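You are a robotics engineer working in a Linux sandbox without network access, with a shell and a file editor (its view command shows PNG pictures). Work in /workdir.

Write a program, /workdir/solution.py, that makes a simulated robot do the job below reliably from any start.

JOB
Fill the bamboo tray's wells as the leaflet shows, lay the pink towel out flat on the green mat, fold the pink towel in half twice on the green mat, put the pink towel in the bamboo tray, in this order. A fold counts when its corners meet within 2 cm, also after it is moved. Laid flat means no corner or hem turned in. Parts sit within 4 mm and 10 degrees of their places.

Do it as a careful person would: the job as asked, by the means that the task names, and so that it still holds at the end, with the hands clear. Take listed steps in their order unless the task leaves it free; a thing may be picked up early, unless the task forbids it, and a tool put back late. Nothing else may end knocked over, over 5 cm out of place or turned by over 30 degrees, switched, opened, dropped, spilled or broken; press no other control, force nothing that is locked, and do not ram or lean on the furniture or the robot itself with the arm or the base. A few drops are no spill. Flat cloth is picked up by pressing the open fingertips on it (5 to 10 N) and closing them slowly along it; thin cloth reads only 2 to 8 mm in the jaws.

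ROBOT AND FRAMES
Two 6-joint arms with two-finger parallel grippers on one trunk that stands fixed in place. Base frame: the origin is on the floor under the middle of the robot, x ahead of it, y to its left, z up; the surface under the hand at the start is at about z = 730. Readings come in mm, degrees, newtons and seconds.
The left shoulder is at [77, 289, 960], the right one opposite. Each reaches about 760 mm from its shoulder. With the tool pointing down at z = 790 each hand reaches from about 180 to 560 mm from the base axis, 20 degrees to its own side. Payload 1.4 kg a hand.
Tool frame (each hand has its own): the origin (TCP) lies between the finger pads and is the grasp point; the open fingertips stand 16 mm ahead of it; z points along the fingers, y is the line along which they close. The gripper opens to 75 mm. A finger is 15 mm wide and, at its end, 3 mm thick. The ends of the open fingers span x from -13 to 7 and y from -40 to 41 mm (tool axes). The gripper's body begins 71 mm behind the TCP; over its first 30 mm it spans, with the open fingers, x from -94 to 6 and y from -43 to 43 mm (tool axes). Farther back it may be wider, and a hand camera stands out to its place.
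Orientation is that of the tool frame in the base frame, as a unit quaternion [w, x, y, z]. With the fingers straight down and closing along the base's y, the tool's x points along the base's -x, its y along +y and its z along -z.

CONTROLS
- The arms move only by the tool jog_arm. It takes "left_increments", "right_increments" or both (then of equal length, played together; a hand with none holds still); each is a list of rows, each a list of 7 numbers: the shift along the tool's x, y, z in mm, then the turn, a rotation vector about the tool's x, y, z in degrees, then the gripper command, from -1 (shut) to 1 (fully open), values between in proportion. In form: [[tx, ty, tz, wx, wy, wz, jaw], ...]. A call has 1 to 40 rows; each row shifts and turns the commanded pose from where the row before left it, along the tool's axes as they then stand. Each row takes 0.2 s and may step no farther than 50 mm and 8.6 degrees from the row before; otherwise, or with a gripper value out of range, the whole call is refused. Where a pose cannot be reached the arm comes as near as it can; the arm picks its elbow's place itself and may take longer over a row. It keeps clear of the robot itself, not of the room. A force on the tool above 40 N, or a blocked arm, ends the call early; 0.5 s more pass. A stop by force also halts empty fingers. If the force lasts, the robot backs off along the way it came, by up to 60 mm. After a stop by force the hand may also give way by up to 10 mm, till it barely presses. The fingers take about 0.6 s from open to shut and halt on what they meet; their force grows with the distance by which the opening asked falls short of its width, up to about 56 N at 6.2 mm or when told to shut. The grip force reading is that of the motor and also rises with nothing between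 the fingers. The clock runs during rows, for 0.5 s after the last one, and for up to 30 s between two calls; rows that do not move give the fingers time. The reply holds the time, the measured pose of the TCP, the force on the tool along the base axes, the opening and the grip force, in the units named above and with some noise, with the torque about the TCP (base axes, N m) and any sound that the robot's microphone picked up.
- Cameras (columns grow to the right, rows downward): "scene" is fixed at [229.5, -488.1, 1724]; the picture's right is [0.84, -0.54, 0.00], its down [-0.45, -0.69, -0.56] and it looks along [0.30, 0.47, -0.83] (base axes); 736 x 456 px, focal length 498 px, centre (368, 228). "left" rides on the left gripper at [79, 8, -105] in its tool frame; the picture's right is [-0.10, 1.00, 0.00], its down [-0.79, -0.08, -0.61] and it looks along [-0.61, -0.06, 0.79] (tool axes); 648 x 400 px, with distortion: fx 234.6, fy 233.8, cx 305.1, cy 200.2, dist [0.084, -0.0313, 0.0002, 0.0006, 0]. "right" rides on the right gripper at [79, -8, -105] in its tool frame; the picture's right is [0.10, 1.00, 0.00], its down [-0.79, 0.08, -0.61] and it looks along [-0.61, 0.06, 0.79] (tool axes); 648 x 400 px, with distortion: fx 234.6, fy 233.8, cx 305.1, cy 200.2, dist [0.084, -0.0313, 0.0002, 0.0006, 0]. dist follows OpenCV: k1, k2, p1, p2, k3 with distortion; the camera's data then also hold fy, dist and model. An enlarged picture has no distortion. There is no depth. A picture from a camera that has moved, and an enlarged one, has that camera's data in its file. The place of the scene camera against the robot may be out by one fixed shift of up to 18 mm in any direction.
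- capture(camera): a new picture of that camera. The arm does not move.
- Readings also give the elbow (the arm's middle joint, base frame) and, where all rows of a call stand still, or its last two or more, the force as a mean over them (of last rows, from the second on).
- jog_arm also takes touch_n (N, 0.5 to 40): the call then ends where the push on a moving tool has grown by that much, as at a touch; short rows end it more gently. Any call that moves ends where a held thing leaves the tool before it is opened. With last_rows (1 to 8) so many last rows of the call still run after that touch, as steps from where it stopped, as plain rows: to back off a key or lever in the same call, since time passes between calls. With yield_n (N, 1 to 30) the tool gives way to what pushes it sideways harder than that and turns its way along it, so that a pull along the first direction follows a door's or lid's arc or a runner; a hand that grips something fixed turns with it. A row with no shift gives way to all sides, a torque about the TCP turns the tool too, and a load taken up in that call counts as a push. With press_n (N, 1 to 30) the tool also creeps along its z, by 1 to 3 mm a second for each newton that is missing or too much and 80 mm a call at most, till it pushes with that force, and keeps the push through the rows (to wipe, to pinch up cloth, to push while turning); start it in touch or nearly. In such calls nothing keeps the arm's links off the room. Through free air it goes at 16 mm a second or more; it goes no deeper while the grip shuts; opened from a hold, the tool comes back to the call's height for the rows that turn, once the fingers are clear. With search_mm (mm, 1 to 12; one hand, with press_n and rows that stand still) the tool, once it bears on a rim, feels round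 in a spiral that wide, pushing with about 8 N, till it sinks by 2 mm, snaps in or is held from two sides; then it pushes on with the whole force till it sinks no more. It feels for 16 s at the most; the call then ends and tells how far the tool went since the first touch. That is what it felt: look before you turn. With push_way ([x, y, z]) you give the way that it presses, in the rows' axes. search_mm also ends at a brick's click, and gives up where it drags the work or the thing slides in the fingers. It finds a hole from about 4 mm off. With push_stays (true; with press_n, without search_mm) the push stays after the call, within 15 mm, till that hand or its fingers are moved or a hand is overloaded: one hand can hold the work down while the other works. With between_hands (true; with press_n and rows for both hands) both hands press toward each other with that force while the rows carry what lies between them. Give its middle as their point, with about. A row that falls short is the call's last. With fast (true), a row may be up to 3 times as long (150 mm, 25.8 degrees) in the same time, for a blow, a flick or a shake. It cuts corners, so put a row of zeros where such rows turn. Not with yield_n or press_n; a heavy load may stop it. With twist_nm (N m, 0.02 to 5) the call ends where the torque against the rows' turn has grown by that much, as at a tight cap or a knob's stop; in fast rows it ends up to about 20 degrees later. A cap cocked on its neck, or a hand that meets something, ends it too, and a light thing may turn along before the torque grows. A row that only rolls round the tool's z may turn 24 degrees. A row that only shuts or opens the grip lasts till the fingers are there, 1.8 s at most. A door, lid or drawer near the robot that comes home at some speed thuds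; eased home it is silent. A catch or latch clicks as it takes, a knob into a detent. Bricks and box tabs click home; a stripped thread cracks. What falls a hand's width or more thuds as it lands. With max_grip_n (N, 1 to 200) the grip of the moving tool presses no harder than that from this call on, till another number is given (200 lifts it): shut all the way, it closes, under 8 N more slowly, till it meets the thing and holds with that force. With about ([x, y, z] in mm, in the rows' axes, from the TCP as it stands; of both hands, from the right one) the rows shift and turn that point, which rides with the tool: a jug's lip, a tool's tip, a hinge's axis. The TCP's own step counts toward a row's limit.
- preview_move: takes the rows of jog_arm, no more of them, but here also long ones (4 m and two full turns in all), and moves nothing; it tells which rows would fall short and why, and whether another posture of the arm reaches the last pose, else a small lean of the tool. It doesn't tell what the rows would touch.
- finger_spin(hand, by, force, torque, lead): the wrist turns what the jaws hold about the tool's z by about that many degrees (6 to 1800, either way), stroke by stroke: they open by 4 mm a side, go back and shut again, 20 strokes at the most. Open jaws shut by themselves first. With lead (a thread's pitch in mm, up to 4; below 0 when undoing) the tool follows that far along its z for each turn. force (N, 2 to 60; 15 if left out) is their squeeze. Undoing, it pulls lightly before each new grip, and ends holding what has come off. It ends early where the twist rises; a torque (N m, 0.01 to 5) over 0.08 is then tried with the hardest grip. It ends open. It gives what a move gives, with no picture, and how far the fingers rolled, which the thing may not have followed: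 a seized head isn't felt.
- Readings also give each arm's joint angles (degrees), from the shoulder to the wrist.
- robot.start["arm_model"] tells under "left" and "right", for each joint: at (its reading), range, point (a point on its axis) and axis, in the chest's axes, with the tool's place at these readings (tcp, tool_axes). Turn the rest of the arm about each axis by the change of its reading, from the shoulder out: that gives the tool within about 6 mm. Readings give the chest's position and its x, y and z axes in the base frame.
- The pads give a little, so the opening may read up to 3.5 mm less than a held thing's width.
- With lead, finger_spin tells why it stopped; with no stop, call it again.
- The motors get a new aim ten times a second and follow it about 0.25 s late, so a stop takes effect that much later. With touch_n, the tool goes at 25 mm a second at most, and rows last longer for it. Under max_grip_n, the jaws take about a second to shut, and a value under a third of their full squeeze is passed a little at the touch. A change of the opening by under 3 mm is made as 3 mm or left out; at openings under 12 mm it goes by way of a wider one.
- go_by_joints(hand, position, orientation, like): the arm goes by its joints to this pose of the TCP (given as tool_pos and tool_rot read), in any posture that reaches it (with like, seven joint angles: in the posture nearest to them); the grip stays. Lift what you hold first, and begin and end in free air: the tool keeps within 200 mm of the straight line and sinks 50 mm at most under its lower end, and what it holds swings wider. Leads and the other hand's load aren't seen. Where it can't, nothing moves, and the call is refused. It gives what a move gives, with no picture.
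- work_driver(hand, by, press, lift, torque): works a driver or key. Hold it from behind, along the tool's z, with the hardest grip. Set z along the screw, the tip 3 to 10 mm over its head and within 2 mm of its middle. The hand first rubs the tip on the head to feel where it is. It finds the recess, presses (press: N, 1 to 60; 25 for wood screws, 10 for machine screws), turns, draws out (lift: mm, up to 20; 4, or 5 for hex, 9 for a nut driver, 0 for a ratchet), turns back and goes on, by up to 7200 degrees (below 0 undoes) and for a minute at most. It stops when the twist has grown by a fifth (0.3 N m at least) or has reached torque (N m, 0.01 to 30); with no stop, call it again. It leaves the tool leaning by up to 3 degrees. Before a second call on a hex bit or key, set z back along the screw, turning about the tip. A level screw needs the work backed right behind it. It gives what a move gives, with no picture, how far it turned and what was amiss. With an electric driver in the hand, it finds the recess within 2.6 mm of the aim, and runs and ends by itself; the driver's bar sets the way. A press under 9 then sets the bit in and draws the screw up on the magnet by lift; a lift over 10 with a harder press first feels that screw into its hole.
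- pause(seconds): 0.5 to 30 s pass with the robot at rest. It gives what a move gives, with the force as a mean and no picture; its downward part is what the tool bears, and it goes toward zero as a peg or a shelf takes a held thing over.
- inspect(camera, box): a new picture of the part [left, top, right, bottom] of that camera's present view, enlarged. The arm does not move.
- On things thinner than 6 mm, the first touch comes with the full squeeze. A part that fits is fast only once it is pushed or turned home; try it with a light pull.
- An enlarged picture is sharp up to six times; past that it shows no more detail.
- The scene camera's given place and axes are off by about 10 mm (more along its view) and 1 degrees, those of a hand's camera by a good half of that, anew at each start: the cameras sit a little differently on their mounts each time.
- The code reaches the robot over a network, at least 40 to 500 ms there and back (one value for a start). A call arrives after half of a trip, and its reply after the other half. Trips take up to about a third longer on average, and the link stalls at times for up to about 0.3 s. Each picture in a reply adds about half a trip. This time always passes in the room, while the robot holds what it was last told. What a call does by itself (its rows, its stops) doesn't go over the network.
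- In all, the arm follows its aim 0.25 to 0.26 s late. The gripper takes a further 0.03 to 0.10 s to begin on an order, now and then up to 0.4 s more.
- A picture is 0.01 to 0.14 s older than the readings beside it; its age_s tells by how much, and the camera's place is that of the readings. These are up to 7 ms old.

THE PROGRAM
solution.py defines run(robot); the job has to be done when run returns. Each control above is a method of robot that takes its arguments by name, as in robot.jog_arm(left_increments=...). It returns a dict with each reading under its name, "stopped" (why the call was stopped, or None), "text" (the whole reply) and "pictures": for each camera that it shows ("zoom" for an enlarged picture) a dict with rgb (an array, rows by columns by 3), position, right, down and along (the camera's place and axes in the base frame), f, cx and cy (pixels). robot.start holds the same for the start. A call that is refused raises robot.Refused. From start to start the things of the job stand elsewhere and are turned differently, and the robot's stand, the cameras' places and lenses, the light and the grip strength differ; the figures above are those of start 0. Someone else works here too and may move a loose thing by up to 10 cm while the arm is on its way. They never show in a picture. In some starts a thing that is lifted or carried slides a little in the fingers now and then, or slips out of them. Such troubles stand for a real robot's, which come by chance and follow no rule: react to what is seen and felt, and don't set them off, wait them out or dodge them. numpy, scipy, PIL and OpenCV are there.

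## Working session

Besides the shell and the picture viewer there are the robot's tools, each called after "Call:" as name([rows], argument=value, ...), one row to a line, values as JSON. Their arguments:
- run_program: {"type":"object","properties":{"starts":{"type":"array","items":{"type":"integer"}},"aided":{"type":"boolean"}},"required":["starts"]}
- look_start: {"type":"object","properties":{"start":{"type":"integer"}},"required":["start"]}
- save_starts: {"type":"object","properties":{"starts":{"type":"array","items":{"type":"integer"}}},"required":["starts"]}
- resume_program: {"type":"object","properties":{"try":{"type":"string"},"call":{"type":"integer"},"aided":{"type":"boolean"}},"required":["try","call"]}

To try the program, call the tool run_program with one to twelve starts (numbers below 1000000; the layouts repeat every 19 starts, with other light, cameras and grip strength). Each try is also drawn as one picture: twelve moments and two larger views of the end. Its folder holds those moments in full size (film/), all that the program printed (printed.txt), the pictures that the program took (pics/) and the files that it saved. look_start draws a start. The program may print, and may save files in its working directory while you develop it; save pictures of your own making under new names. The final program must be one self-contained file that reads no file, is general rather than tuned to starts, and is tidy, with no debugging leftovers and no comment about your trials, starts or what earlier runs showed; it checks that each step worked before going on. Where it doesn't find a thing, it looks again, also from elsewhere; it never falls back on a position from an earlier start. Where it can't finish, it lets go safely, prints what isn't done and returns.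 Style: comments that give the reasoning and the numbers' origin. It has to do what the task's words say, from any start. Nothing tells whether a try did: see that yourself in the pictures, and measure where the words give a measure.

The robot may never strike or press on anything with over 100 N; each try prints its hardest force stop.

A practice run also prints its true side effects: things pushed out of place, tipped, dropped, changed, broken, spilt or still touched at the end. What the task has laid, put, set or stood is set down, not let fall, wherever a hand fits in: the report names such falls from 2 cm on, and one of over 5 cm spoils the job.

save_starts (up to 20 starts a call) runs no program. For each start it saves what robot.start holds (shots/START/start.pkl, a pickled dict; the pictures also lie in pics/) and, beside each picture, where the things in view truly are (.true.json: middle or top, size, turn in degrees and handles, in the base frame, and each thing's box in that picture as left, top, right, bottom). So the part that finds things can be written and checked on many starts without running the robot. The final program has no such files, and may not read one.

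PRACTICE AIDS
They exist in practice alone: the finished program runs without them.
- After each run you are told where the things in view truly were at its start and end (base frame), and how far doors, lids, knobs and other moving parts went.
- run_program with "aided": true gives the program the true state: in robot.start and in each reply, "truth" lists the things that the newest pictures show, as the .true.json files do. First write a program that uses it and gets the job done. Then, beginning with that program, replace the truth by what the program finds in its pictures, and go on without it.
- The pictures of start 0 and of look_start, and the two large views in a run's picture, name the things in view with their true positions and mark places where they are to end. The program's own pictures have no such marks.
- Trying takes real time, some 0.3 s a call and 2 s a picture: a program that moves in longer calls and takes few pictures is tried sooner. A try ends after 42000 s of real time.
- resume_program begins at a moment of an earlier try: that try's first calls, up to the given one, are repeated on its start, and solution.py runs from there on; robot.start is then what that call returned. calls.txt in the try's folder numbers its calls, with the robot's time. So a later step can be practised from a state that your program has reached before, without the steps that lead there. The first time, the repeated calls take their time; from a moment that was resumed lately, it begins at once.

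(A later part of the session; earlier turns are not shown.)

```bash
cd /workdir && cat p6_cloth.py
```

```text
# ---------------------------------------------------------------------------------------------
# Handling cloth. Places here are those of the point between the fingertips.
# ---------------------------------------------------------------------------------------------

TIP = vec(-3, 0, TIP_AHEAD)  # the middle of the fingers' ends, in tool axes
LEANS = sorted(np.arange(-40, 76, 2.5), key=abs)
HOVER = 100.0  # over the mat, and so over the parts in their wells


def tip_pose(point, axes):
    return point - axes @ TIP, axes


def tip_of(rig, hand):
    place, axes = rig.pose(hand)
    return place + axes @ TIP


def within_reach(rig, hand, point, axes):
    """The pose with the fingertips at the point, leaned away from the shoulder or toward it, and
    if need be turned, no more than the arm needs."""
    for swing in (0, -15, 15, -30, 30):
        for angle in LEANS:
            pose = tip_pose(point, leaning(turn(Z * swing) @ axes, point - ARM_BASE[hand], angle))
            if rig.room(hand, *pose) > 1:
                return pose
    raise Trouble(f"the towel's way is out of the {hand} arm's reach")


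def carry(rig, paths, speed, **options):
    """Leads fingertips through (point, axes) waypoints. Cloth does not mind how the hand leans,
    so the axes give way wherever the arm could not follow otherwise."""
    keys = {hand: [(tip_of(rig, hand), rig.pose(hand)[1]), *path] for hand, path in paths.items()}
    legs = np.max([[length(b[0] - a[0]) for a, b in zip(path, path[1:])]
                   for path in keys.values()], 0)
    poses = {hand: [within_reach(rig, hand, a + part * (b - a),
                                 a_axes @ turn(part * turn_vector(a_axes.T @ b_axes)))
                    for (a, a_axes), (b, b_axes), leg in zip(path, path[1:], legs)
                    for part in np.linspace(0, 1, 2 + int(leg / 50))[1:]]
             for hand, path in keys.items()}
    return rig.move(poses, speed, **options)


def holds_cloth(rig, *hands):
    """Empty jaws read 0 mm; a single hem in them reads 2 mm."""
    return all(1 < rig.width[hand] < 20 for hand in hands)


def bring(rig, paths, speed, **options):
    """carry() for hands that hold the towel. True if they arrived and still hold it."""
    return carry(rig, paths, speed, **options) and holds_cloth(rig, *paths)


def raise_cloth(rig, hands, height):
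    """Lifts what has just been pinched. Pressing leaves the command a degree or two off the hand,
    which would throw a long call off by a centimetre; this short one brings the two together."""
    return bring(rig, {hand: [(at_height(tip_of(rig, hand), MAT_Z + height), rig.pose(hand)[1])]
                       for hand in hands}, 70)


def let_go(rig, hands, opening=44):
    """Opens slowly and draws the fingers out along their length, so that the pinched ridge can
    unroll behind them; then rises clear."""
    rig.grip({hand: np.linspace(0, opening, 4)[1:].clip(min(rig.width[hand], opening)) for hand in hands})
    back = {hand: tip_of(rig, hand) - 45 * rig.pose(hand)[1][:, 2] + 15 * Z for hand in hands}
    carry(rig, {hand: [(back[hand], rig.pose(hand)[1])] for hand in hands}, 60)
    carry(rig, {hand: [(back[hand] + 75 * Z, rig.pose(hand)[1])] for hand in hands}, 150)


Pinch = collections.namedtuple("Pinch", "cost hand point axes")


def plan_pinch(rig, hand, point, heading, leeway=0, pitch=0, lean=0 * Z):
    """The tool axes nearest to this heading and pitch with which the hand can pinch at the point;
    the cost is how many degrees off they are, and infinite if there are none. Both fingertips
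    must bear, so the hand is only rolled by what `lean` (degrees along a way) asks for."""
    options = [(abs(swing) * 0.6 + abs(tilt - pitch), swing, tilt)
               for swing in range(-leeway, leeway + 1, 10) for tilt in range(-30, 41, 5)]
    for cost, swing, tilt in sorted(options):
        axes = leaning(attitude(heading + swing, tilt), lean, length(lean))
        if all(rig.room(hand, *tip_pose(at_height(point, MAT_Z + up), axes)) > 1 for up in (5, HOVER)):
            return Pinch(cost, hand, at_height(point, MAT_Z), axes)
    return Pinch(math.inf, hand, point, None)


def pinch(rig, cloth, plan, opening, force, radius):
    """Looks from close by whether the towel still lies as it did within `radius` of the planned
    point, presses the open fingertips on it and closes them slowly along it. Gives how far the
    towel lay off; None if it has been moved away or if the jaws stay empty."""
    _, hand, point, axes = plan
    rig.travel({hand: tip_pose(point + HOVER * Z, axes)}, {hand: FULL_OPENING}, rest=2)
    shift = cloth.shift_seen(rig.look(hand), point, radius)
    if shift is None:
        return None
    # A finger's end reaches 10 mm to either side of its middle, so pitch makes one edge lower.
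    above = tip_pose(point + shift + (18 + 10 * abs(axes[2, 0]) + opening / 2 * abs(axes[2, 1])) * Z, axes)
    rig.move({hand: [above]}, 120, {hand: opening})
    rig.settle({hand: above}, within=1.5, tries=2)
    dev_pinch(rig, hand, "above", point + shift)  # DEV
    for _ in range(4):  # friction can slow the creep, so it goes on till the hand sinks no more
        before = tip_of(rig, hand)[2]
        press_down(rig, hand, force, [opening] * 8)
        if tip_of(rig, hand)[2] > before - 1.5 or tip_of(rig, hand)[2] < MAT_Z + 2:
            break
    dev_pinch(rig, hand, "pressed", point + shift)  # DEV
    # The ridge collapsing between the fingers can pass for a thing lost, which ends the call.
    openings = np.linspace(opening, 0, 9)[1:]
    while len(openings) and not press_down(rig, hand, force, openings):
        openings = openings[1:][openings[1:] < rig.width[hand] - 2]
    dev_pinch(rig, hand, "shut", point + shift)  # DEV
    return shift if holds_cloth(rig, hand) else None


def release(rig):
    """Ends a move that has not gone as planned: whatever is still held is lowered to the mat, and
    the hands let go and rise clear."""
    holding = [hand for hand in HANDS if holds_cloth(rig, hand)]
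    if any(tip_of(rig, hand)[2] > MAT_Z + 45 for hand in holding):
        carry(rig, {hand: [(at_height(tip_of(rig, hand), MAT_Z + 40),
                            attitude(bearing(-rig.pose(hand)[1][:, 0])))] for hand in holding}, 100)
    low = [hand for hand in HANDS if rig.width[hand] < 20 or tip_of(rig, hand)[2] < MAT_Z + 80]
    if low:
        let_go(rig, low)


# ---------------------------------------------------------------------------------------------
# Laying the towel out. The work frame has its origin under the middle of the flat towel's near
# hem, and the mat's axes.
# ---------------------------------------------------------------------------------------------

def tray_gap(rig, points):
    """The least distance of the points from the tray, in plan."""
    return length(np.maximum(abs(from_base(rig.calibration.tray, points)[:, :2]) - TRAY_HALF, 0)).min()


def footprint(work):
    return to_base(work, [(u, v, MAT_Z) for u in np.linspace(0, TOWEL_SHORT, 7)
                          for v in np.linspace(-TOWEL_LONG / 2, TOWEL_LONG / 2, 7)])


def work_frame(rig):
    """The near hem lies 25 mm inside the mat, and no nearer than x = 258, where a hand's camera
    would meet the robot's beam. With the middle at y = 145 the left hand reaches the towel's right
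    end to fold it and the right hand its middle to take it away; the tray may force it leftward."""
    mat = rig.calibration.mat
    u, v, _ = from_base(mat, (258, 145, 0))
    for v in np.arange(min(v, MAT_HALF[1] - 235), MAT_HALF[1] - 225, 5):
        work = to_base(mat, (max(u, 25 - MAT_HALF[0]), v, 0)) + mat[2] * Z
        if tray_gap(rig, footprint(work)) > 15:
            break
    return work


# Both fingertips have to bear on the cloth, but a deep pinch leaves the corner curled.
CORNER_INSETS, CORNER_OPENING, CORNER_FORCE = (22, 29, 36), 40, 8


def plan_corner(rig, hand, tip, outward):
    """A corner is pinched across its bisector, with the hand facing `outward` or the heap; in the
    latter case it is pitched forward, to keep the fingers' sloping backs off the heap."""
    return plan_pinch(rig, hand, tip.point + CORNER_INSETS[0] * tip.inward,
                      bearing(tip.inward) + 180 * outward, 80, 0 if outward else 20)


def pinch_corner(rig, cloth, tip, plan):
    """A corner that slips from between the fingers is tried again farther in."""
    return any(pinch(rig, cloth, plan._replace(point=at_height(tip.point + inset * tip.inward, MAT_Z)),
                     CORNER_OPENING, CORNER_FORCE, 60) is not None for inset in CORNER_INSETS)


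def tow_goal(rig, hand, start, work, side):
    """Where a corner is towed to: along the near hem's place to the left (side 1) or the right,
    by 340 mm if the mat, the tray and the arm's reach allow."""
    goals = to_base(work, [(35, side * v, MAT_Z) for v in range(100, 330, 10)])
    for goal, farther in zip(goals, goals[1:]):
        if (length(goal - start) > 340 or tray_gap(rig, [farther]) < 35
                or abs(from_base(rig.calibration.mat, farther)[1]) > MAT_HALF[1] - 30
                or length((farther - ARM_BASE[hand])[:2]) > 500):
            break
    return goal


def tow(rig, hand, goal, work):
    """Draws a held corner low over the mat and leaves it at the goal. That pulls the heap out and
    straightens the hem from this corner to the next."""
    start, side = tip_of(rig, hand), np.sign(from_base(work, goal)[1])
    axes = attitude(work[2] - side * (90 if side == SIDE[hand] else 35), 15)
    if bring(rig, {hand: [((start + goal) / 2 + 40 * Z, axes), (goal + 45 * Z - 25 * side * Y, axes),
                          (goal + 12 * Z, axes)]}, 130, rest=1):
        let_go(rig, [hand], 36)


def spread(rig, work, outward):
    """Lifts the towel by the held ends of a long hem, draws that hem taut, and lays the towel down
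    with the same face up, dragging it a little so that it comes to lie smooth. The hem that is
    held ends as the far one if the hands face `outward`."""
    def way(span, stages):
        return {hand: [(to_base(work, (TOWEL_SHORT + 20 - u if outward else u, SIDE[hand] * span / 2, MAT_Z + z)),
                        attitude(work[2] + 40 * SIDE[hand] * (1 if outward else -1), 15))
                       for u, z in stages] for hand in HANDS}

    def span():
        return length(tip_of(rig, "left") - tip_of(rig, "right"))

    # The hanging hem is to touch down 50 mm beyond its place, if the leaflet leaves room for that.
    far = TOWEL_SHORT + 50
    if rig.leaflet is not None and not outward:
        foot = from_base(work, to_base(rig.leaflet, [(0, v, 0) for v in np.linspace(-1, 1, 15) * LEAFLET_HALF]))
        far = max(TOWEL_SHORT, min([far] + [u - 25 for u, v, _ in foot if abs(v) < TOWEL_LONG / 2 + 30]))
    if raise_cloth(rig, HANDS, 50) and bring(rig, way(min(span(), 355), [(170, TOWEL_SHORT + 15)]), 150, rest=1):
        # A joint's friction turning round passes for a touch, but only once.
        for _ in range(3):
            if span() < TOWEL_LONG - 50:
                carry(rig, way(TOWEL_LONG - 30, [(170, TOWEL_SHORT + 15)]), 25, touch_n=5)
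        note("SPAN", span(), far, outward, rig.width); tw("taut")  # DEV
        taut = span() - 4
        if (holds_cloth(rig, *HANDS) and bring(rig, way(taut, [(far, TOWEL_SHORT + 10)]), 130, rest=2)
                and bring(rig, way(taut, [(far - 50, 245), (110, 110), (45, 40), (15, 12)]), 130, rest=1)):
            tw("laid")  # DEV
            return let_go(rig, HANDS, 36)
    # If one corner has slipped out, the other is towed aside, so that it does not end in a heap.
    for hand in HANDS:
        if holds_cloth(rig, hand) and not holds_cloth(rig, other(hand)):
            rig.travel({other(hand): rest_pose(other(hand))})
            tow(rig, hand, tow_goal(rig, hand, at_height(work, MAT_Z), work, SIDE[hand]), work)


def lay_out(rig, cloth, work, tried):
    """One move toward a flat towel: both hands spread it if they can take the ends of a long hem;
    otherwise one hand tows the tip that is most like a corner. `tried` holds the places pinched so
    far: they are avoided, and the more there are, the less likely a hem will do."""
    def staleness(*tips):
        return 12 * sum(length(tip.point - point) < 50 for tip in tips for point in tried)

    hems, options = long_hems(cloth), []
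    for score, *tips in hems[:4]:
        way = tips[0].point - tips[1].point
        score -= staleness(*tips)
        if score > max(-45 - 8 * len(tried), hems[0][0] - 70) and length(way) > 320 and abs(bearing(way) - 90) < 70:
            outward = np.cross(way, cloth.outline.mean(0) - tips[1].point)[2] > 0
            plans = [plan_corner(rig, hand, tip, outward) for hand, tip in zip(HANDS, tips)]
            note("PAIR", score, *[tip.point for tip in tips], outward, [p.cost for p in plans])  # DEV
            cost = sum(plan.cost for plan in plans)
            if cost < 110:
                options.append((cost / 2 - score, tips, plans, outward))
    if options:
        _, tips, plans, outward = min(options, key=lambda option: option[0])
        tried += [tip.point for tip in tips]
        rig.travel({"right": rest_pose("right")})
        if all(pinch_corner(rig, cloth, tip, plan) for tip, plan in zip(tips, plans)):
            spread(rig, work, outward)
        return
    # A corner is sharp and sticks far out. It should go a long way, and away from the heap.
    for tip, (hand, side) in itertools.product(cloth.tips(), (("right", -1), ("left", -1), ("left", 1))):
        goal = tow_goal(rig, hand, tip.point, work, side)
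        cost = (tip.blunt + staleness(tip) - length(cloth.outline - tip.point).max()
                + 2 * max(0, 160 - length(goal - tip.point)) + 25 * (side != SIDE[hand])
                - 70 * unit(goal - tip.point) @ unit(tip.point - cloth.outline.mean(0)))
        if not near_other(hand, tip.point):
            options += [(cost + plan.cost / 2, tip, plan, goal)
                        for plan in (plan_corner(rig, hand, tip, outward) for outward in (False, True))]
    cost, tip, plan, goal = min(options, key=lambda option: option[0], default=[math.inf] * 4)
    if cost == math.inf:
        raise Trouble("no hand can reach a corner of the towel")
    note("TOW", plan.hand, plan.point, goal, bearing(-plan.axes[:, 0]))  # DEV
    tried.append(tip.point)
    rig.travel({other(plan.hand): rest_pose(other(plan.hand))})
    if pinch_corner(rig, cloth, tip, plan) and raise_cloth(rig, [plan.hand], 40):
        tow(rig, plan.hand, goal, work)


# ---------------------------------------------------------------------------------------------
# Folding it and putting it away
# ---------------------------------------------------------------------------------------------

def fold_along(rig, cloth, sheet, work):
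    """The first fold. Each hand pinches the middle of a short hem; lifted, the halves hang side by
    side, and they are laid down toward the robot. False if the hands cannot reach the hems."""
    # The far half ends on top, on the inside of the bend at the jaws, where it gains 9 mm on the
    # other; a pinch half of that farther out evens them up.
    ends = sheet.corners.mean(1) + 4.5 * sheet.across
    plans = [plan_pinch(rig, hand, end - 13 * SIDE[hand] * sheet.along, bearing(-SIDE[hand] * sheet.along))
             for hand, end in zip(HANDS, ends[::-1])]
    if max(plan.cost for plan in plans) == math.inf:
        return False
    rig.travel({"right": rest_pose("right")})
    if all(pinch(rig, cloth, plan, 50, 8, 260) is not None for plan in plans):
        span = length((tip_of(rig, "left") - tip_of(rig, "right"))[:2])

        def way(stages):
            return {hand: [(to_base(work, (u, SIDE[hand] * span / 2, MAT_Z + z)),
                            leaning(attitude(work[2] - 90 * SIDE[hand]), toward(work[2]), lean))
                           for u, z, lean in stages] for hand in HANDS}

        # The hems graze the mat at first, so that they trail instead of curling under.
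        if (raise_cloth(rig, HANDS, 40) and raise_cloth(rig, HANDS, 160)
                and bring(rig, way([(235, 160, 0)]), 130, rest=2)
                and dev_hang(rig)  # DEV
                and bring(rig, way([(205, 138, 0), (115, 105, 0), (65, 62, 5), (35, 36, 9), (15, 12, 15)]), 110, rest=1)):
            let_go(rig, HANDS, 40)
    return True


FLAP_INSET, FLAP_OPENING, FLAP_SIDE = 31, 54, 55


def fold_across(rig, cloth, strip):
    """The second fold. The left hand pinches a ridge across both layers at the strip's right end
    and turns that end over onto the left one. False if it cannot reach."""
    along, across = strip.along, strip.across
    start, goal = strip.corners[:, 1] - FLAP_SIDE * across
    plan = plan_pinch(rig, "left", start + FLAP_INSET * along, bearing(across))
    if plan.cost == math.inf:
        return False
    rig.travel({"right": rest_pose("right")})
    shift = pinch(rig, cloth, plan, FLAP_OPENING, 10, 200)
    if shift is None:
        return True
    # Let go, the ridge and the flap beyond it unroll by their length less 9 mm that slipped under
    # the fingertips. The more the hand has leaned over, the less the two layers part in doing so:
    # 13 mm at 55 degrees, which is all that the gripper's body allows at the table.
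    start = plan.point + shift
    goal = goal + shift - (FLAP_INSET + FLAP_OPENING / 2 - 9) * along - 2 * across
    upright = attitude(bearing(across))

    def way(*stages):
        return {"left": [(start + part * (goal - start) + z * Z, leaning(upright, -along, lean))
                         for part, z, lean in stages]}

    if (bring(rig, {"left": [(start + 12 * along + 35 * Z, plan.axes)]}, 70)
            and bring(rig, way((0.2, 88, 16), (0.45, 110, 38), (0.75, 82, 55), (0.9, 49, 55)), 100)
            and bring(rig, way((1, 23, 55)), 60, rest=1)):
        note("W", rig.width["left"], tip_of(rig, "left") - goal); dev_quad("down", along)  # DEV
        let_go(rig, ["left"])
        dev_look(rig, "unrolled", along)  # DEV
        comb(rig, strip.corners[1, 1] + shift - 40 * across, along)
    return True


def comb(rig, end, along):
    """Passes the shut fingers just above the packet's top and out over its hems. That lays down a
    flap that has stayed standing, and does not touch one that lies."""
    axes = leaning(attitude(bearing(along) - 90), along, 15)
    rig.grip({"left": 0})
    carry(rig, {"left": [(end - 135 * along + z * Z, axes) for z in (95, 45)]}, 130)
    carry(rig, {"left": [(end + step * along + z * Z, axes)
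                         for step, z in ((-120, 28), (-60, 27), (10, 27), (25, 60), (25, 100))]}, 70)


def plan_packet(rig, hand, packet):
    """The packet is taken by the middle of its second crease: one fingertip on top of it, and the
    other, by a lean of 12 degrees, down on the mat before it."""
    return plan_pinch(rig, hand, packet.corners[0].mean(0) + 20 * packet.along, bearing(packet.across),
                      lean=12 * packet.along)


def drag_packet(rig, cloth, packet, plan, goal, heading):
    """Draws the packet, crease first, until its middle is at `goal` and it heads that way. Hanging
    free, its layers would slide; so the crease is only raised by 110 mm and the hems stay on the
    ground, where they follow like a short trailer that pivots 75 mm behind the hand."""
    hand, first = plan.hand, bearing(-packet.along)
    rig.travel({other(hand): rest_pose(other(hand))})
    if pinch(rig, cloth, plan, 64, 8, 200) is None or not raise_cloth(rig, [hand], 35):
        return False

    def stage(pivot, angle, ahead=75, z=110):
        return (at_height(pivot + ahead * toward(angle), MAT_Z + z),
                leaning(attitude(angle + 90), -toward(angle), 12))

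    start, end = tip_of(rig, hand) - 55 * toward(first), goal - 74 * toward(heading)
    course = first + wrap(bearing(end - start) - first) * ramp(length((end - start)[:2]), 40, 120)
    heading = course + wrap(heading - course)
    way = [stage(start, first), stage(start + 0.3 * (end - start), course)]
    way += [stage(end, angle) for angle in np.linspace(course, heading, 2 + int(abs(heading - course) / 20))]
    floor = ground_at(rig.calibration.tray, goal) - MAT_Z
    # Laid down, the packet's middle is 64 mm behind the fingertips.
    if (bring(rig, {hand: way}, 100)
            and bring(rig, {hand: [stage(end, heading, 112, 62), stage(end, heading, 138, floor + 16)]}, 70, rest=1)):
        dev_quad("set down", -toward(heading))  # DEV
        let_go(rig, [hand])
        return True
    return False


def in_tray(rig, cloth):
    u, v, _ = from_base(rig.calibration.tray, cloth.outline).T
    return max(abs(u).max() - TRAY_HALF[0], -v.min() - TRAY_HALF[1], v.max() - RACK_FROM_V - 10) < 0


def fold_towel(rig, expected, stop=4):
    """Lays the towel out, folds it twice and puts it in the tray. It is looked at after every move,
    and its outline tells whether to go on, to try that move again, or to begin anew."""
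    # Bounds of the long and the short sides and of a corner's gap after each step. A fold that is
    # 2 cm off makes the outline 1 cm larger.
    shapes = (((390, 430), (258, 290), 13), ((395, 430), (122, 150), 18), ((190, 222), (122, 160), 25))
    done, way, tried = 0, Y, []
    for _ in range(8):
        cloth = see_towel(rig, expected, 2**done)
        sheet, work = Sheet(cloth, way), work_frame(rig)
        dev_sheet(rig, done, cloth, sheet)  # DEV
        if done < 3 and sheet.measures(*shapes[done]):
            done += 1
        elif done and not sheet.measures(*shapes[done - 1]):
            done = 0
        if done >= stop: return  # DEV
        expected, way = footprint(work), Y
        if done == 3:
            view_tray(rig)
            if in_tray(rig, cloth):
                return
            plan, tray = plan_packet(rig, "right", sheet), rig.calibration.tray
            goal, heading = to_base(tray, (0, -16, MAT_Z)), tray[2] + 90
            if plan.cost == math.inf:  # the left hand first brings it within the right one's reach
                plan, goal, heading = plan_packet(rig, "left", sheet), vec(work[0] + 80, 210, MAT_Z), -90
            if plan.cost == math.inf:
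                raise Trouble("no hand can reach the folded towel")
            moved = drag_packet(rig, cloth, sheet, plan, goal, heading)
            way = -toward(heading) if moved else sheet.along
            expected = circle(goal if moved else sheet.middle, 130, 12)[:, 0]
        elif done == 2 and fold_across(rig, cloth, sheet):
            expected = circle(sheet.middle + 100 * sheet.along, 130, 12)[:, 0]
        elif done == 1 and fold_along(rig, cloth, sheet, work):
            expected = expected[:28]
        else:
            done = 0
            lay_out(rig, cloth, work, tried)
        release(rig)
    raise Trouble("the towel does not come to lie as it should")
```

```bash
cd /workdir && cat p5_towel.py p9_run.py exphead.py t33.py
```

```text
# ---------------------------------------------------------------------------------------------
# Seeing the towel
# ---------------------------------------------------------------------------------------------

TOWEL_LONG, TOWEL_SHORT = 418.0, 276.0  # measured on the towel lying flat
LAYER = 6.0  # what each layer adds to the folded towel's height

Tip = collections.namedtuple("Tip", "index point inward angle blunt sides square")


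def sort_cloth(picture, points, mat):
    """Masks of the points that show the towel's pink, bare ground, glare on the mat (which only
    the towel is bright enough for), and anything at all."""
    view = picture.colours(points) * ~behind_beam(points, picture.place)[..., None]
    u, v, _ = from_base(mat, points).transpose(2, 0, 1)
    glare = ((view[..., 0] > 240) & (view[..., 2] >= view[..., 1])
             & (in_box(u, v, MAT_HALF[0] - 15, MAT_HALF[1] - 15) > 0))
    pale = ndimage.binary_erosion((is_pale(view) > 0.7) & (is_pink(view) < 0.1) & ~glare,
                                  iterations=2)  # blurred edges are pale too, but thin
    bare = (is_mat(view) > 0.6) | (is_wood(view) > 0.8) | pale
    return np.array([is_pink(view) > 0.3, bare, glare, view.max(-1) > 8])


def evenly(line, step):
    """A closed line, smoothed a little and with its points `step` apart."""
    line = ndimage.gaussian_filter1d(line, 1.0, axis=0, mode="wrap")
    line = np.vstack([line, line[:1]])
    along = np.r_[0, np.cumsum(length(np.diff(line, axis=0)))]
    return np.stack([np.interp(np.arange(0, along[-1], step), along, k) for k in line.T], 1)


class Cloth:
    """The towel's footprint at the height z: what some picture shows pink and none shows bare,
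    so that several views carve away what a heap's height adds to each."""

    def __init__(self, pictures, mat, z):
        plan = Plan(mat[:2] - (350, 490), mat[:2] + (350, 490), 2)
        points = plan.points(z)
        pink, bare, glare, seen = np.any([sort_cloth(p, points, mat) for p in pictures], 0)
        labels, count = ndimage.label(ndimage.binary_opening((pink | glare) & ~bare, np.ones((3, 3))))
        self.area, self.z, self.mat = 0.0, z, mat.copy()
        if not count:
            return
        mask = labels == 1 + np.argmax(ndimage.sum(pink, labels, range(1, count + 1)))
        mask = ndimage.binary_fill_holes(ndimage.binary_closing(mask, np.ones((3, 3))))
        contour = max(cv2.findContours(np.uint8(mask), cv2.RETR_EXTERNAL, cv2.CHAIN_APPROX_NONE)[0],
                      key=len)[:, 0]
        self.area = mask.sum() * plan.cell**2
        self.whole = (ndimage.binary_dilation(mask, iterations=3) & ~mask & ~seen).sum() < 12
        self.outline = evenly(points[contour[:, 1], contour[:, 0]], 2.0)

    def tips(self):
        """Where the outline comes to a point, judged over 30 mm to either side. `blunt` is the
        angle over 10 mm: about 110 degrees for a true corner, and more for a rounded fold."""
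        line = self.outline
        before, after, *close = (unit(np.roll(line, k, 0) - line) for k in (15, -15, 5, -5))
        inward = unit(before + after)
        angle, blunt = (np.degrees(np.arccos(np.clip((a * b).sum(1), -1, 1)))
                        for a, b in ((before, after), close))
        blunt = ndimage.minimum_filter1d(blunt, 5, mode="wrap")
        winding = np.cross(line, np.roll(line, -1, 0))[:, 2].sum()
        angle[np.cross(after, before)[:, 2] * winding < 0] = 180  # a notch is no tip
        sharpest = (angle == ndimage.minimum_filter1d(angle, 21, mode="wrap")) & (angle < 140)
        tips = []
        for k in np.flatnonzero(sharpest):
            # A corner that lies out has two straight hems, 80 mm long at least, at a right angle.
            hems = [line.take(k + way * np.arange(5, 41), 0, mode="wrap") for way in (-1, 1)]
            sides = [unit(hem[-1] - hem[0]) for hem in hems]
            bow = max(abs(np.cross(hem - hem[0], side)[:, 2]).max() for hem, side in zip(hems, sides))
            square = ramp(abs(sides[0] @ sides[1]), 0.4, 0.15) * ramp(bow, 8, 3)
            tips.append(Tip(k, line[k], inward[k], angle[k], blunt[k], sides, square))
        return tips

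    def shift_seen(self, picture, point, radius):
        """How far off a picture from close by shows the outline around a point to be, the nearest
        parts counting most; None if no shift of up to 25 mm makes it fit."""
        plan, most = Plan(point[:2] - radius, point[:2] + radius + 0.5, 1), 25
        pink, bare, _, _ = sort_cloth(picture, plan.points(self.z), self.mat)
        votes = (1.0 * pink - bare) / (1 + (2.5 * length(plan.xy - point[:2]) / radius) ** 4)
        inside = np.full(np.array(votes.shape) + 2 * most, -1, np.float32)
        cv2.fillPoly(inside, [np.int32((self.outline[:, :2] - plan.low + most)[:, ::-1].round())], 1)
        misfit = (abs(votes).sum() - cv2.matchTemplate(inside, np.float32(votes), cv2.TM_CCORR)) / 2
        shifts = most - np.indices(misfit.shape).transpose(1, 2, 0)
        best = np.unravel_index(np.argmin(misfit + 4 * length(shifts)), misfit.shape)
        note("shift", shifts[best], misfit[best] / radius, abs(votes).sum() / radius**2)  # DEV
        fits = misfit[best] < 14 * radius and abs(shifts[best]).max() < most
        return vec(*shifts[best], 0) if fits else None


class Sheet:
    """The four sides that fit a Cloth's outline best; dragging bows a hem by a centimetre, so
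    long sides are parabolas. `along` is the direction of the longer two that is nearest to a given
    way; `across` points to the right of it. corners[a][b] is at the end -along (a = 0) or +along
    (a = 1), and on the side -across or +across."""

    def __init__(self, cloth, way):
        _, (first, second), angle = cv2.minAreaRect(np.float32(cloth.outline[:, :2]))
        along = toward(angle + 90 * (second > first))
        along *= 1 if along @ way > 0 else -1
        axes = np.stack([along, np.cross(along, Z)])
        local = cloth.outline @ axes.T
        low, high = local.min(0), local.max(0)
        local, half = (local - (low + high) / 2), (high - low) / 2
        nearest = np.argmin(half - abs(local), 1)
        sides, self.waviness = {}, 0.0
        for k, side in itertools.product((0, 1), (0, 1)):
            some = local[(nearest == k) & ((local[:, k] > 0) == side) & (abs(local[:, 1 - k]) < half[1 - k] - 20)]
            sides[k, side] = np.poly1d(np.polyfit(some[:, 1 - k], some[:, k], 1 + (half[1 - k] > 120))
                                       if len(some) > 10 else 0)
            self.waviness = max([self.waviness, *abs(sides[k, side](some[:, 1 - k]) - some[:, k])])
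        self.corners = np.zeros((2, 2, 3))
        for a, b in itertools.product((0, 1), (0, 1)):
            meet = vec(0, 0)
            for k in (0, 1) * 3:
                meet[k] = np.clip(sides[k, (a, b)[k]](meet[1 - k]), -half[k] - 30, half[k] + 30)
            self.corners[a, b] = ((low + high) / 2 + meet) @ axes + MAT_Z * Z
        self.middle = self.corners.mean((0, 1))
        self.lengths = length(self.corners[1] - self.corners[0])
        self.widths = length(self.corners[:, 1] - self.corners[:, 0])
        self.along = unit((self.corners[1] - self.corners[0]).sum(0))
        self.across = np.cross(self.along, Z)
        # A corner that is turned in leaves a gap between the outline and where its sides meet.
        self.gaps = length((cloth.outline[:, None, None] - self.corners)[..., :2]).min(0)

    def measures(self, lengths, widths, gap):
        """Whether both long and both short sides lie within these bounds and no corner is missing."""
        return (all(lengths[0] < side < lengths[1] for side in self.lengths)
                and all(widths[0] < side < widths[1] for side in self.widths)
                and max(self.gaps.max(), self.waviness) < gap)


def long_hems(cloth):
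    """Pairs of tips, the left one first, by how likely they are the ends of a long hem: about as
    far apart as that hem is long, with the outline running straight from one to the other, and
    best of all square corners whose sides point at each other. A likely pair scores over -50."""
    def likelihood(pair):
        way = pair[0].point - pair[1].point
        first, last = sorted(tip.index for tip in pair)
        aside = np.roll(abs(np.cross(cloth.outline - pair[0].point, unit(way))[:, 2]), -first)
        bow = min(aside[:last - first].max(), aside[last - first:].max())
        score = -max(0.7 * (TOWEL_LONG - 10 - length(way)), 2.5 * (length(way) - TOWEL_LONG - 10), 0)
        score -= 1.5 * max(bow - 20, 0)
        for tip in pair:
            aligned = max(abs(side @ unit(way)) for side in tip.sides)
            score += 40 * tip.square * ramp(aligned, 0.85, 0.97) - max(tip.angle - 100, 0) / 2
        return score

    pairs = itertools.combinations(sorted(cloth.tips(), key=lambda tip: -tip.point[1]), 2)
    return sorted(((likelihood(pair), *pair) for pair in pairs), key=lambda entry: -entry[0])


def see_towel(rig, expected, layers=1):
    """Looks at the towel where it is expected, from at least two sides and until all of its
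    outline has been seen. If it is not there, the whole mat is searched."""
    mat, pictures = rig.calibration.mat, []
    thirds = [to_base(mat, [(u - 60, v + dv, MAT_Z) for u in (-200, 0, 150) for dv in (-150, 150)])
              for v in (250, -250, 0)]
    for _ in range(7):
        pictures.append(look_over(rig, expected, pictures))
        cloth = Cloth(pictures, rig.calibration.mat, MAT_Z + min(layers * LAYER - 1, 16))
        if cloth.area > 0.08 * TOWEL_LONG * TOWEL_SHORT:
            expected = cloth.outline[::15]
            if cloth.whole and len(pictures) >= 2 + (layers == 1 and cloth.area < 0.4 * TOWEL_LONG * TOWEL_SHORT):
                keep("cloth", pictures[-1], outline=cloth.outline, tips=[tuple(t)[1:] for t in cloth.tips()], area=cloth.area)  # DEV
                return cloth
        elif thirds:
            expected = thirds.pop(0)
    raise Trouble("the towel cannot be seen whole")


# ---------------------------------------------------------------------------------------------
# The job
# ---------------------------------------------------------------------------------------------

def run(robot):
    rig = Rig(robot)
    rig = make_rig(robot)  # DEV
    left_to_do = "the wells are not all filled, and the towel is not folded and in the tray"
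    try:
        pictures = survey(rig)
        heap = Cloth(pictures, rig.calibration.mat, MAT_Z + LAYER)
        fill_wells(rig)
        left_to_do = "the towel is not folded and in the tray"
        rig.standing = [(0, WELL_V, 100, 20)]
        for hand in HANDS:
            rig.grip({hand: FULL_OPENING}, max_grip_n=200)
        fold_towel(rig, heap.outline[::15] if heap.area else circle(at_height(heap.mat, MAT_Z), 200, 12)[:, 0])
        print("The job is done.")
    except (Trouble, robot.Refused) as trouble:
        note(_tb.format_exc())  # DEV
        print(f"Not done: {left_to_do} ({trouble}).")
    try:
        release(rig)
        rig.travel({hand: rest_pose(hand) for hand in HANDS}, {hand: FULL_OPENING for hand in HANDS})
    except (Trouble, robot.Refused) as trouble:
        print(f"The hands could not be brought to rest ({trouble}).")
def corners(): return truth('pink towel','own_corners')
def tw(tag):
    if not _D['truth']: return
    C=corners(); note('TOWEL',tag,C.round().astype(int).tolist(),truth('pink towel','lies_open'),'top',truth('pink towel','top_z'),'sides',[int(length(C[i]-C[(i+1)%4])) for i in range(4)],[int(length(C[i]-C[i+2])) for i in range(2)])
def shot(rig,tag,P=None,rad=330):
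    scene(rig,tag,corners().mean(0) if P is None else P,rad); tw(tag)
def gauge(rig): return at_height(rig.calibration.mat,0)-at_height(truth('green mat','top'),0)
def own(rig,hand,tag): keep(tag,rig.snap(hand,(145,50,465,250)))
def park(rig,h): rig.travel({h:mirrored(h,(330,300,1230),0,45,0)})
NAMES=['base coat bottle','colour coat bottle','gloss coat bottle','nail oil bottle','sanding block']
USE_TRUTH=[False]
def dev_in_tray(rig,name):
    """true place of a thing, carried over to the calibration's frame by way of the tray"""
    T=truth('bamboo tray'); tp=vec(T[0],T[1],float(truth('bamboo tray','yaw')))
    for t in _D['truth']:
        if t['name']=='bamboo tray' and 'centre' in t: tp[2]=t['yaw']
    return to_base(rig.calibration.tray,from_base(tp,truth(name)))
def dev_spots(rig,spots,first=0):
    if not _D['truth'] or any(truth(n) is None for n in NAMES): return spots
    tr=[dev_in_tray(rig,n)-37*Z for n in NAMES[first:first+len(spots)]]
    note('SPOTERR',[((f-t)[:2].round().astype(int).tolist(),round(float(s),2)) for (f,s),t in zip(spots,tr)])
    return [(at_height(t,ground_at(rig.calibration.tray,t)),1) for t in tr] if USE_TRUTH[0] else spots
def dev_held(rig,held,tag,number=None,look=False):
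    f=held.foot(); s=''; t=''
    if number is not None: s=(f-well_of(rig.calibration,number))@turn(Z*rig.calibration.tray[2])
    if look and _D['truth']:
        n=NAMES[PARTS.index(held.part)]
        t=('true centre-model',(dev_in_tray(rig,n)-37*Z-f)@rig.pose(held.hand)[1],'tilt',truth(n,'tilt'))
    note('HELD',tag,'w',rig.width[held.hand],held.foot_in_tool if tag=='gripped' else s,'F',rig.reply.get(held.hand+'_ft_force'),*t)
def variant(**d):
    L=open('/workdir/queue.txt').read().strip().split('\n'); open('/workdir/queue.txt','w').write('\n'.join(L[1:]))
    v=eval('dict('+L[0]+')'); note('VAR',v); d.update(v); return type('V',(),d)
def old(rig): rig.calibration.empty_wells=set(range(5)); rig.standing=[(0,0,*TRAY_HALF)]
def quad(tag,ref=0,order=(0,3,2,1),way=Y):
    """corners from bottom to top: (along way, across, height)"""
    C=corners(); s=np.cross(way,Z); P=C[:,:2]; mx=max(length(P[i]-P[j]) for i in range(4) for j in range(4))
    note('Q',tag,*[(int(round((C[k]-C[ref])@way)),int(round((C[k]-C[ref])@s)),int(C[k][2]-730)) for k in order],'max',int(round(mx)),'ref',C[ref][:2].round())
def dev_quad(tag,way):
    if not _D['truth']: return
    C=corners(); o=np.argsort(C[:,2]); s=np.cross(way,Z); P=C[:,:2]; mx=max(length(P[i]-P[j]) for i in range(4) for j in range(4))
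    note('Q',tag,*[(int(round((C[k]-C[o[0]])@way)),int(round((C[k]-C[o[0]])@s)),int(C[k][2]-730)) for k in o],'max',int(round(mx)))
def dev_pinch(rig,hand,tag,p):
    s=''
    if tag!='pressed': keep(tag,rig.snap(hand),tip=tip_of(rig,hand),width=rig.width[hand])
    if _D['truth'] and tag!='above':
        C=corners()+gauge(rig); t=tip_of(rig,hand); A=rig.pose(hand)[1]; h=unit(at_height(-A[:,0],0))
        for k in np.argsort(length(C-t))[:2]:
            if length(C[k]-t)<170: s+=f' c{k}'+str(vec((C[k]-t)@h,(C[k]-t)@np.cross(Z,h),C[k][2]-730).round())
    if tag!='above': note('PINCH',hand,tag,tip_of(rig,hand)-p,'w',rig.width[hand],s)
def dev_hang(rig):
    for hand in HANDS:
        keep('hang',rig.snap(hand),tip=tip_of(rig,hand),width=rig.width[hand])
    if not _D['truth']: return True
    for hand in HANDS:
        C=corners()+gauge(rig); t=tip_of(rig,hand)
        note('HANG',hand,*[f'c{k}'+str((C[k]-t).round())+f' {length(C[k]-t):.0f}' for k in np.argsort(length(C-t))[:2]])
    return True
def dev_sheet(rig,done,cloth,sh):
    note('SHEET',done,'area',int(cloth.area/1000),'L',sh.lengths.round(),'W',sh.widths.round(),'gaps',sh.gaps.ravel().round(),'wav',round(float(sh.waviness),1),'mid',sh.middle[:2].round(),'dir',round(bearing(sh.along)))
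    if not _D['truth']: return
    tw('seen'); C=corners()
    if done==1:
        for k in np.argsort(C[:,2])[:4]:
            j=min((j for j in range(4) if j!=k),key=lambda j:length(C[j]-C[k]))
            if (C[j][2],j)>(C[k][2],k): note('F1',round(float((C[j]-C[k])@sh.along)),round(float((C[j]-C[k])@sh.across)))
    if done>=2: dev_quad('seen',sh.along)
def dev_look(rig,tag,along):
    if _D['truth']: keep(tag,rig.snap('left')); dev_quad(tag,along)
from kv import *
from lib import *
import lib,pickle
class Stop(Exception): pass
def stop(*a,**k): raise Stop
def rig_at(r,n):
    st=pickle.load(open(folder(r)+'/states.pkl','rb'))[n]
    rig=Rig.__new__(Rig); rig.calibration=Calibration.__new__(Calibration); rig.calibration.__dict__.update(st.pop('cal')); rig.__dict__.update(st); rig.travel=stop; rig.standing=[(0,WELL_V,100,20)]
    return rig
if __name__=='__main__':
  for r in sys.argv[1].split(','):
    K=kept(r); n=0
    for i,p in enumerate(K):
        if p.tag!='cloth': continue
        n+=1
        if n>int(sys.argv[2]): break
        c=Cloth(K[i-2:i],p.state[36:39],735); rig=rig_at(r,p.n); sh=Sheet(c,Y)
        C=tr(p,'pink towel','own_corners')+at_height(p.state[36:39],0)-at_height(tr(p,'green mat','top'),0)
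        nm=lambda q:f'{np.argmin(length(C-q))}+{length(C-q).min():.0f}'
        out=[]
        lib.note=lambda *a: out.append(f'{a[0]} {a[1]} {nm(a[2])} ->{a[3][:2].round()}' if a[0]=='TOW' else f'PAIR {a[1]:.0f} {nm(a[2])} {nm(a[3])} {a[5]}')
        if c.area>1e5: out.append(f'L{sh.lengths.round()} W{sh.widths.round()} g{sh.gaps.ravel().round()} w{sh.waviness:.0f} err{length((sh.corners.reshape(4,1,3)-C)[...,:2]).min(1).round()}')
        else:
          try: lay_out(rig,c,work_frame(rig),[])
          except Stop: pass
        print(r[-4:],p.n,int(c.area/1000),*out)
```

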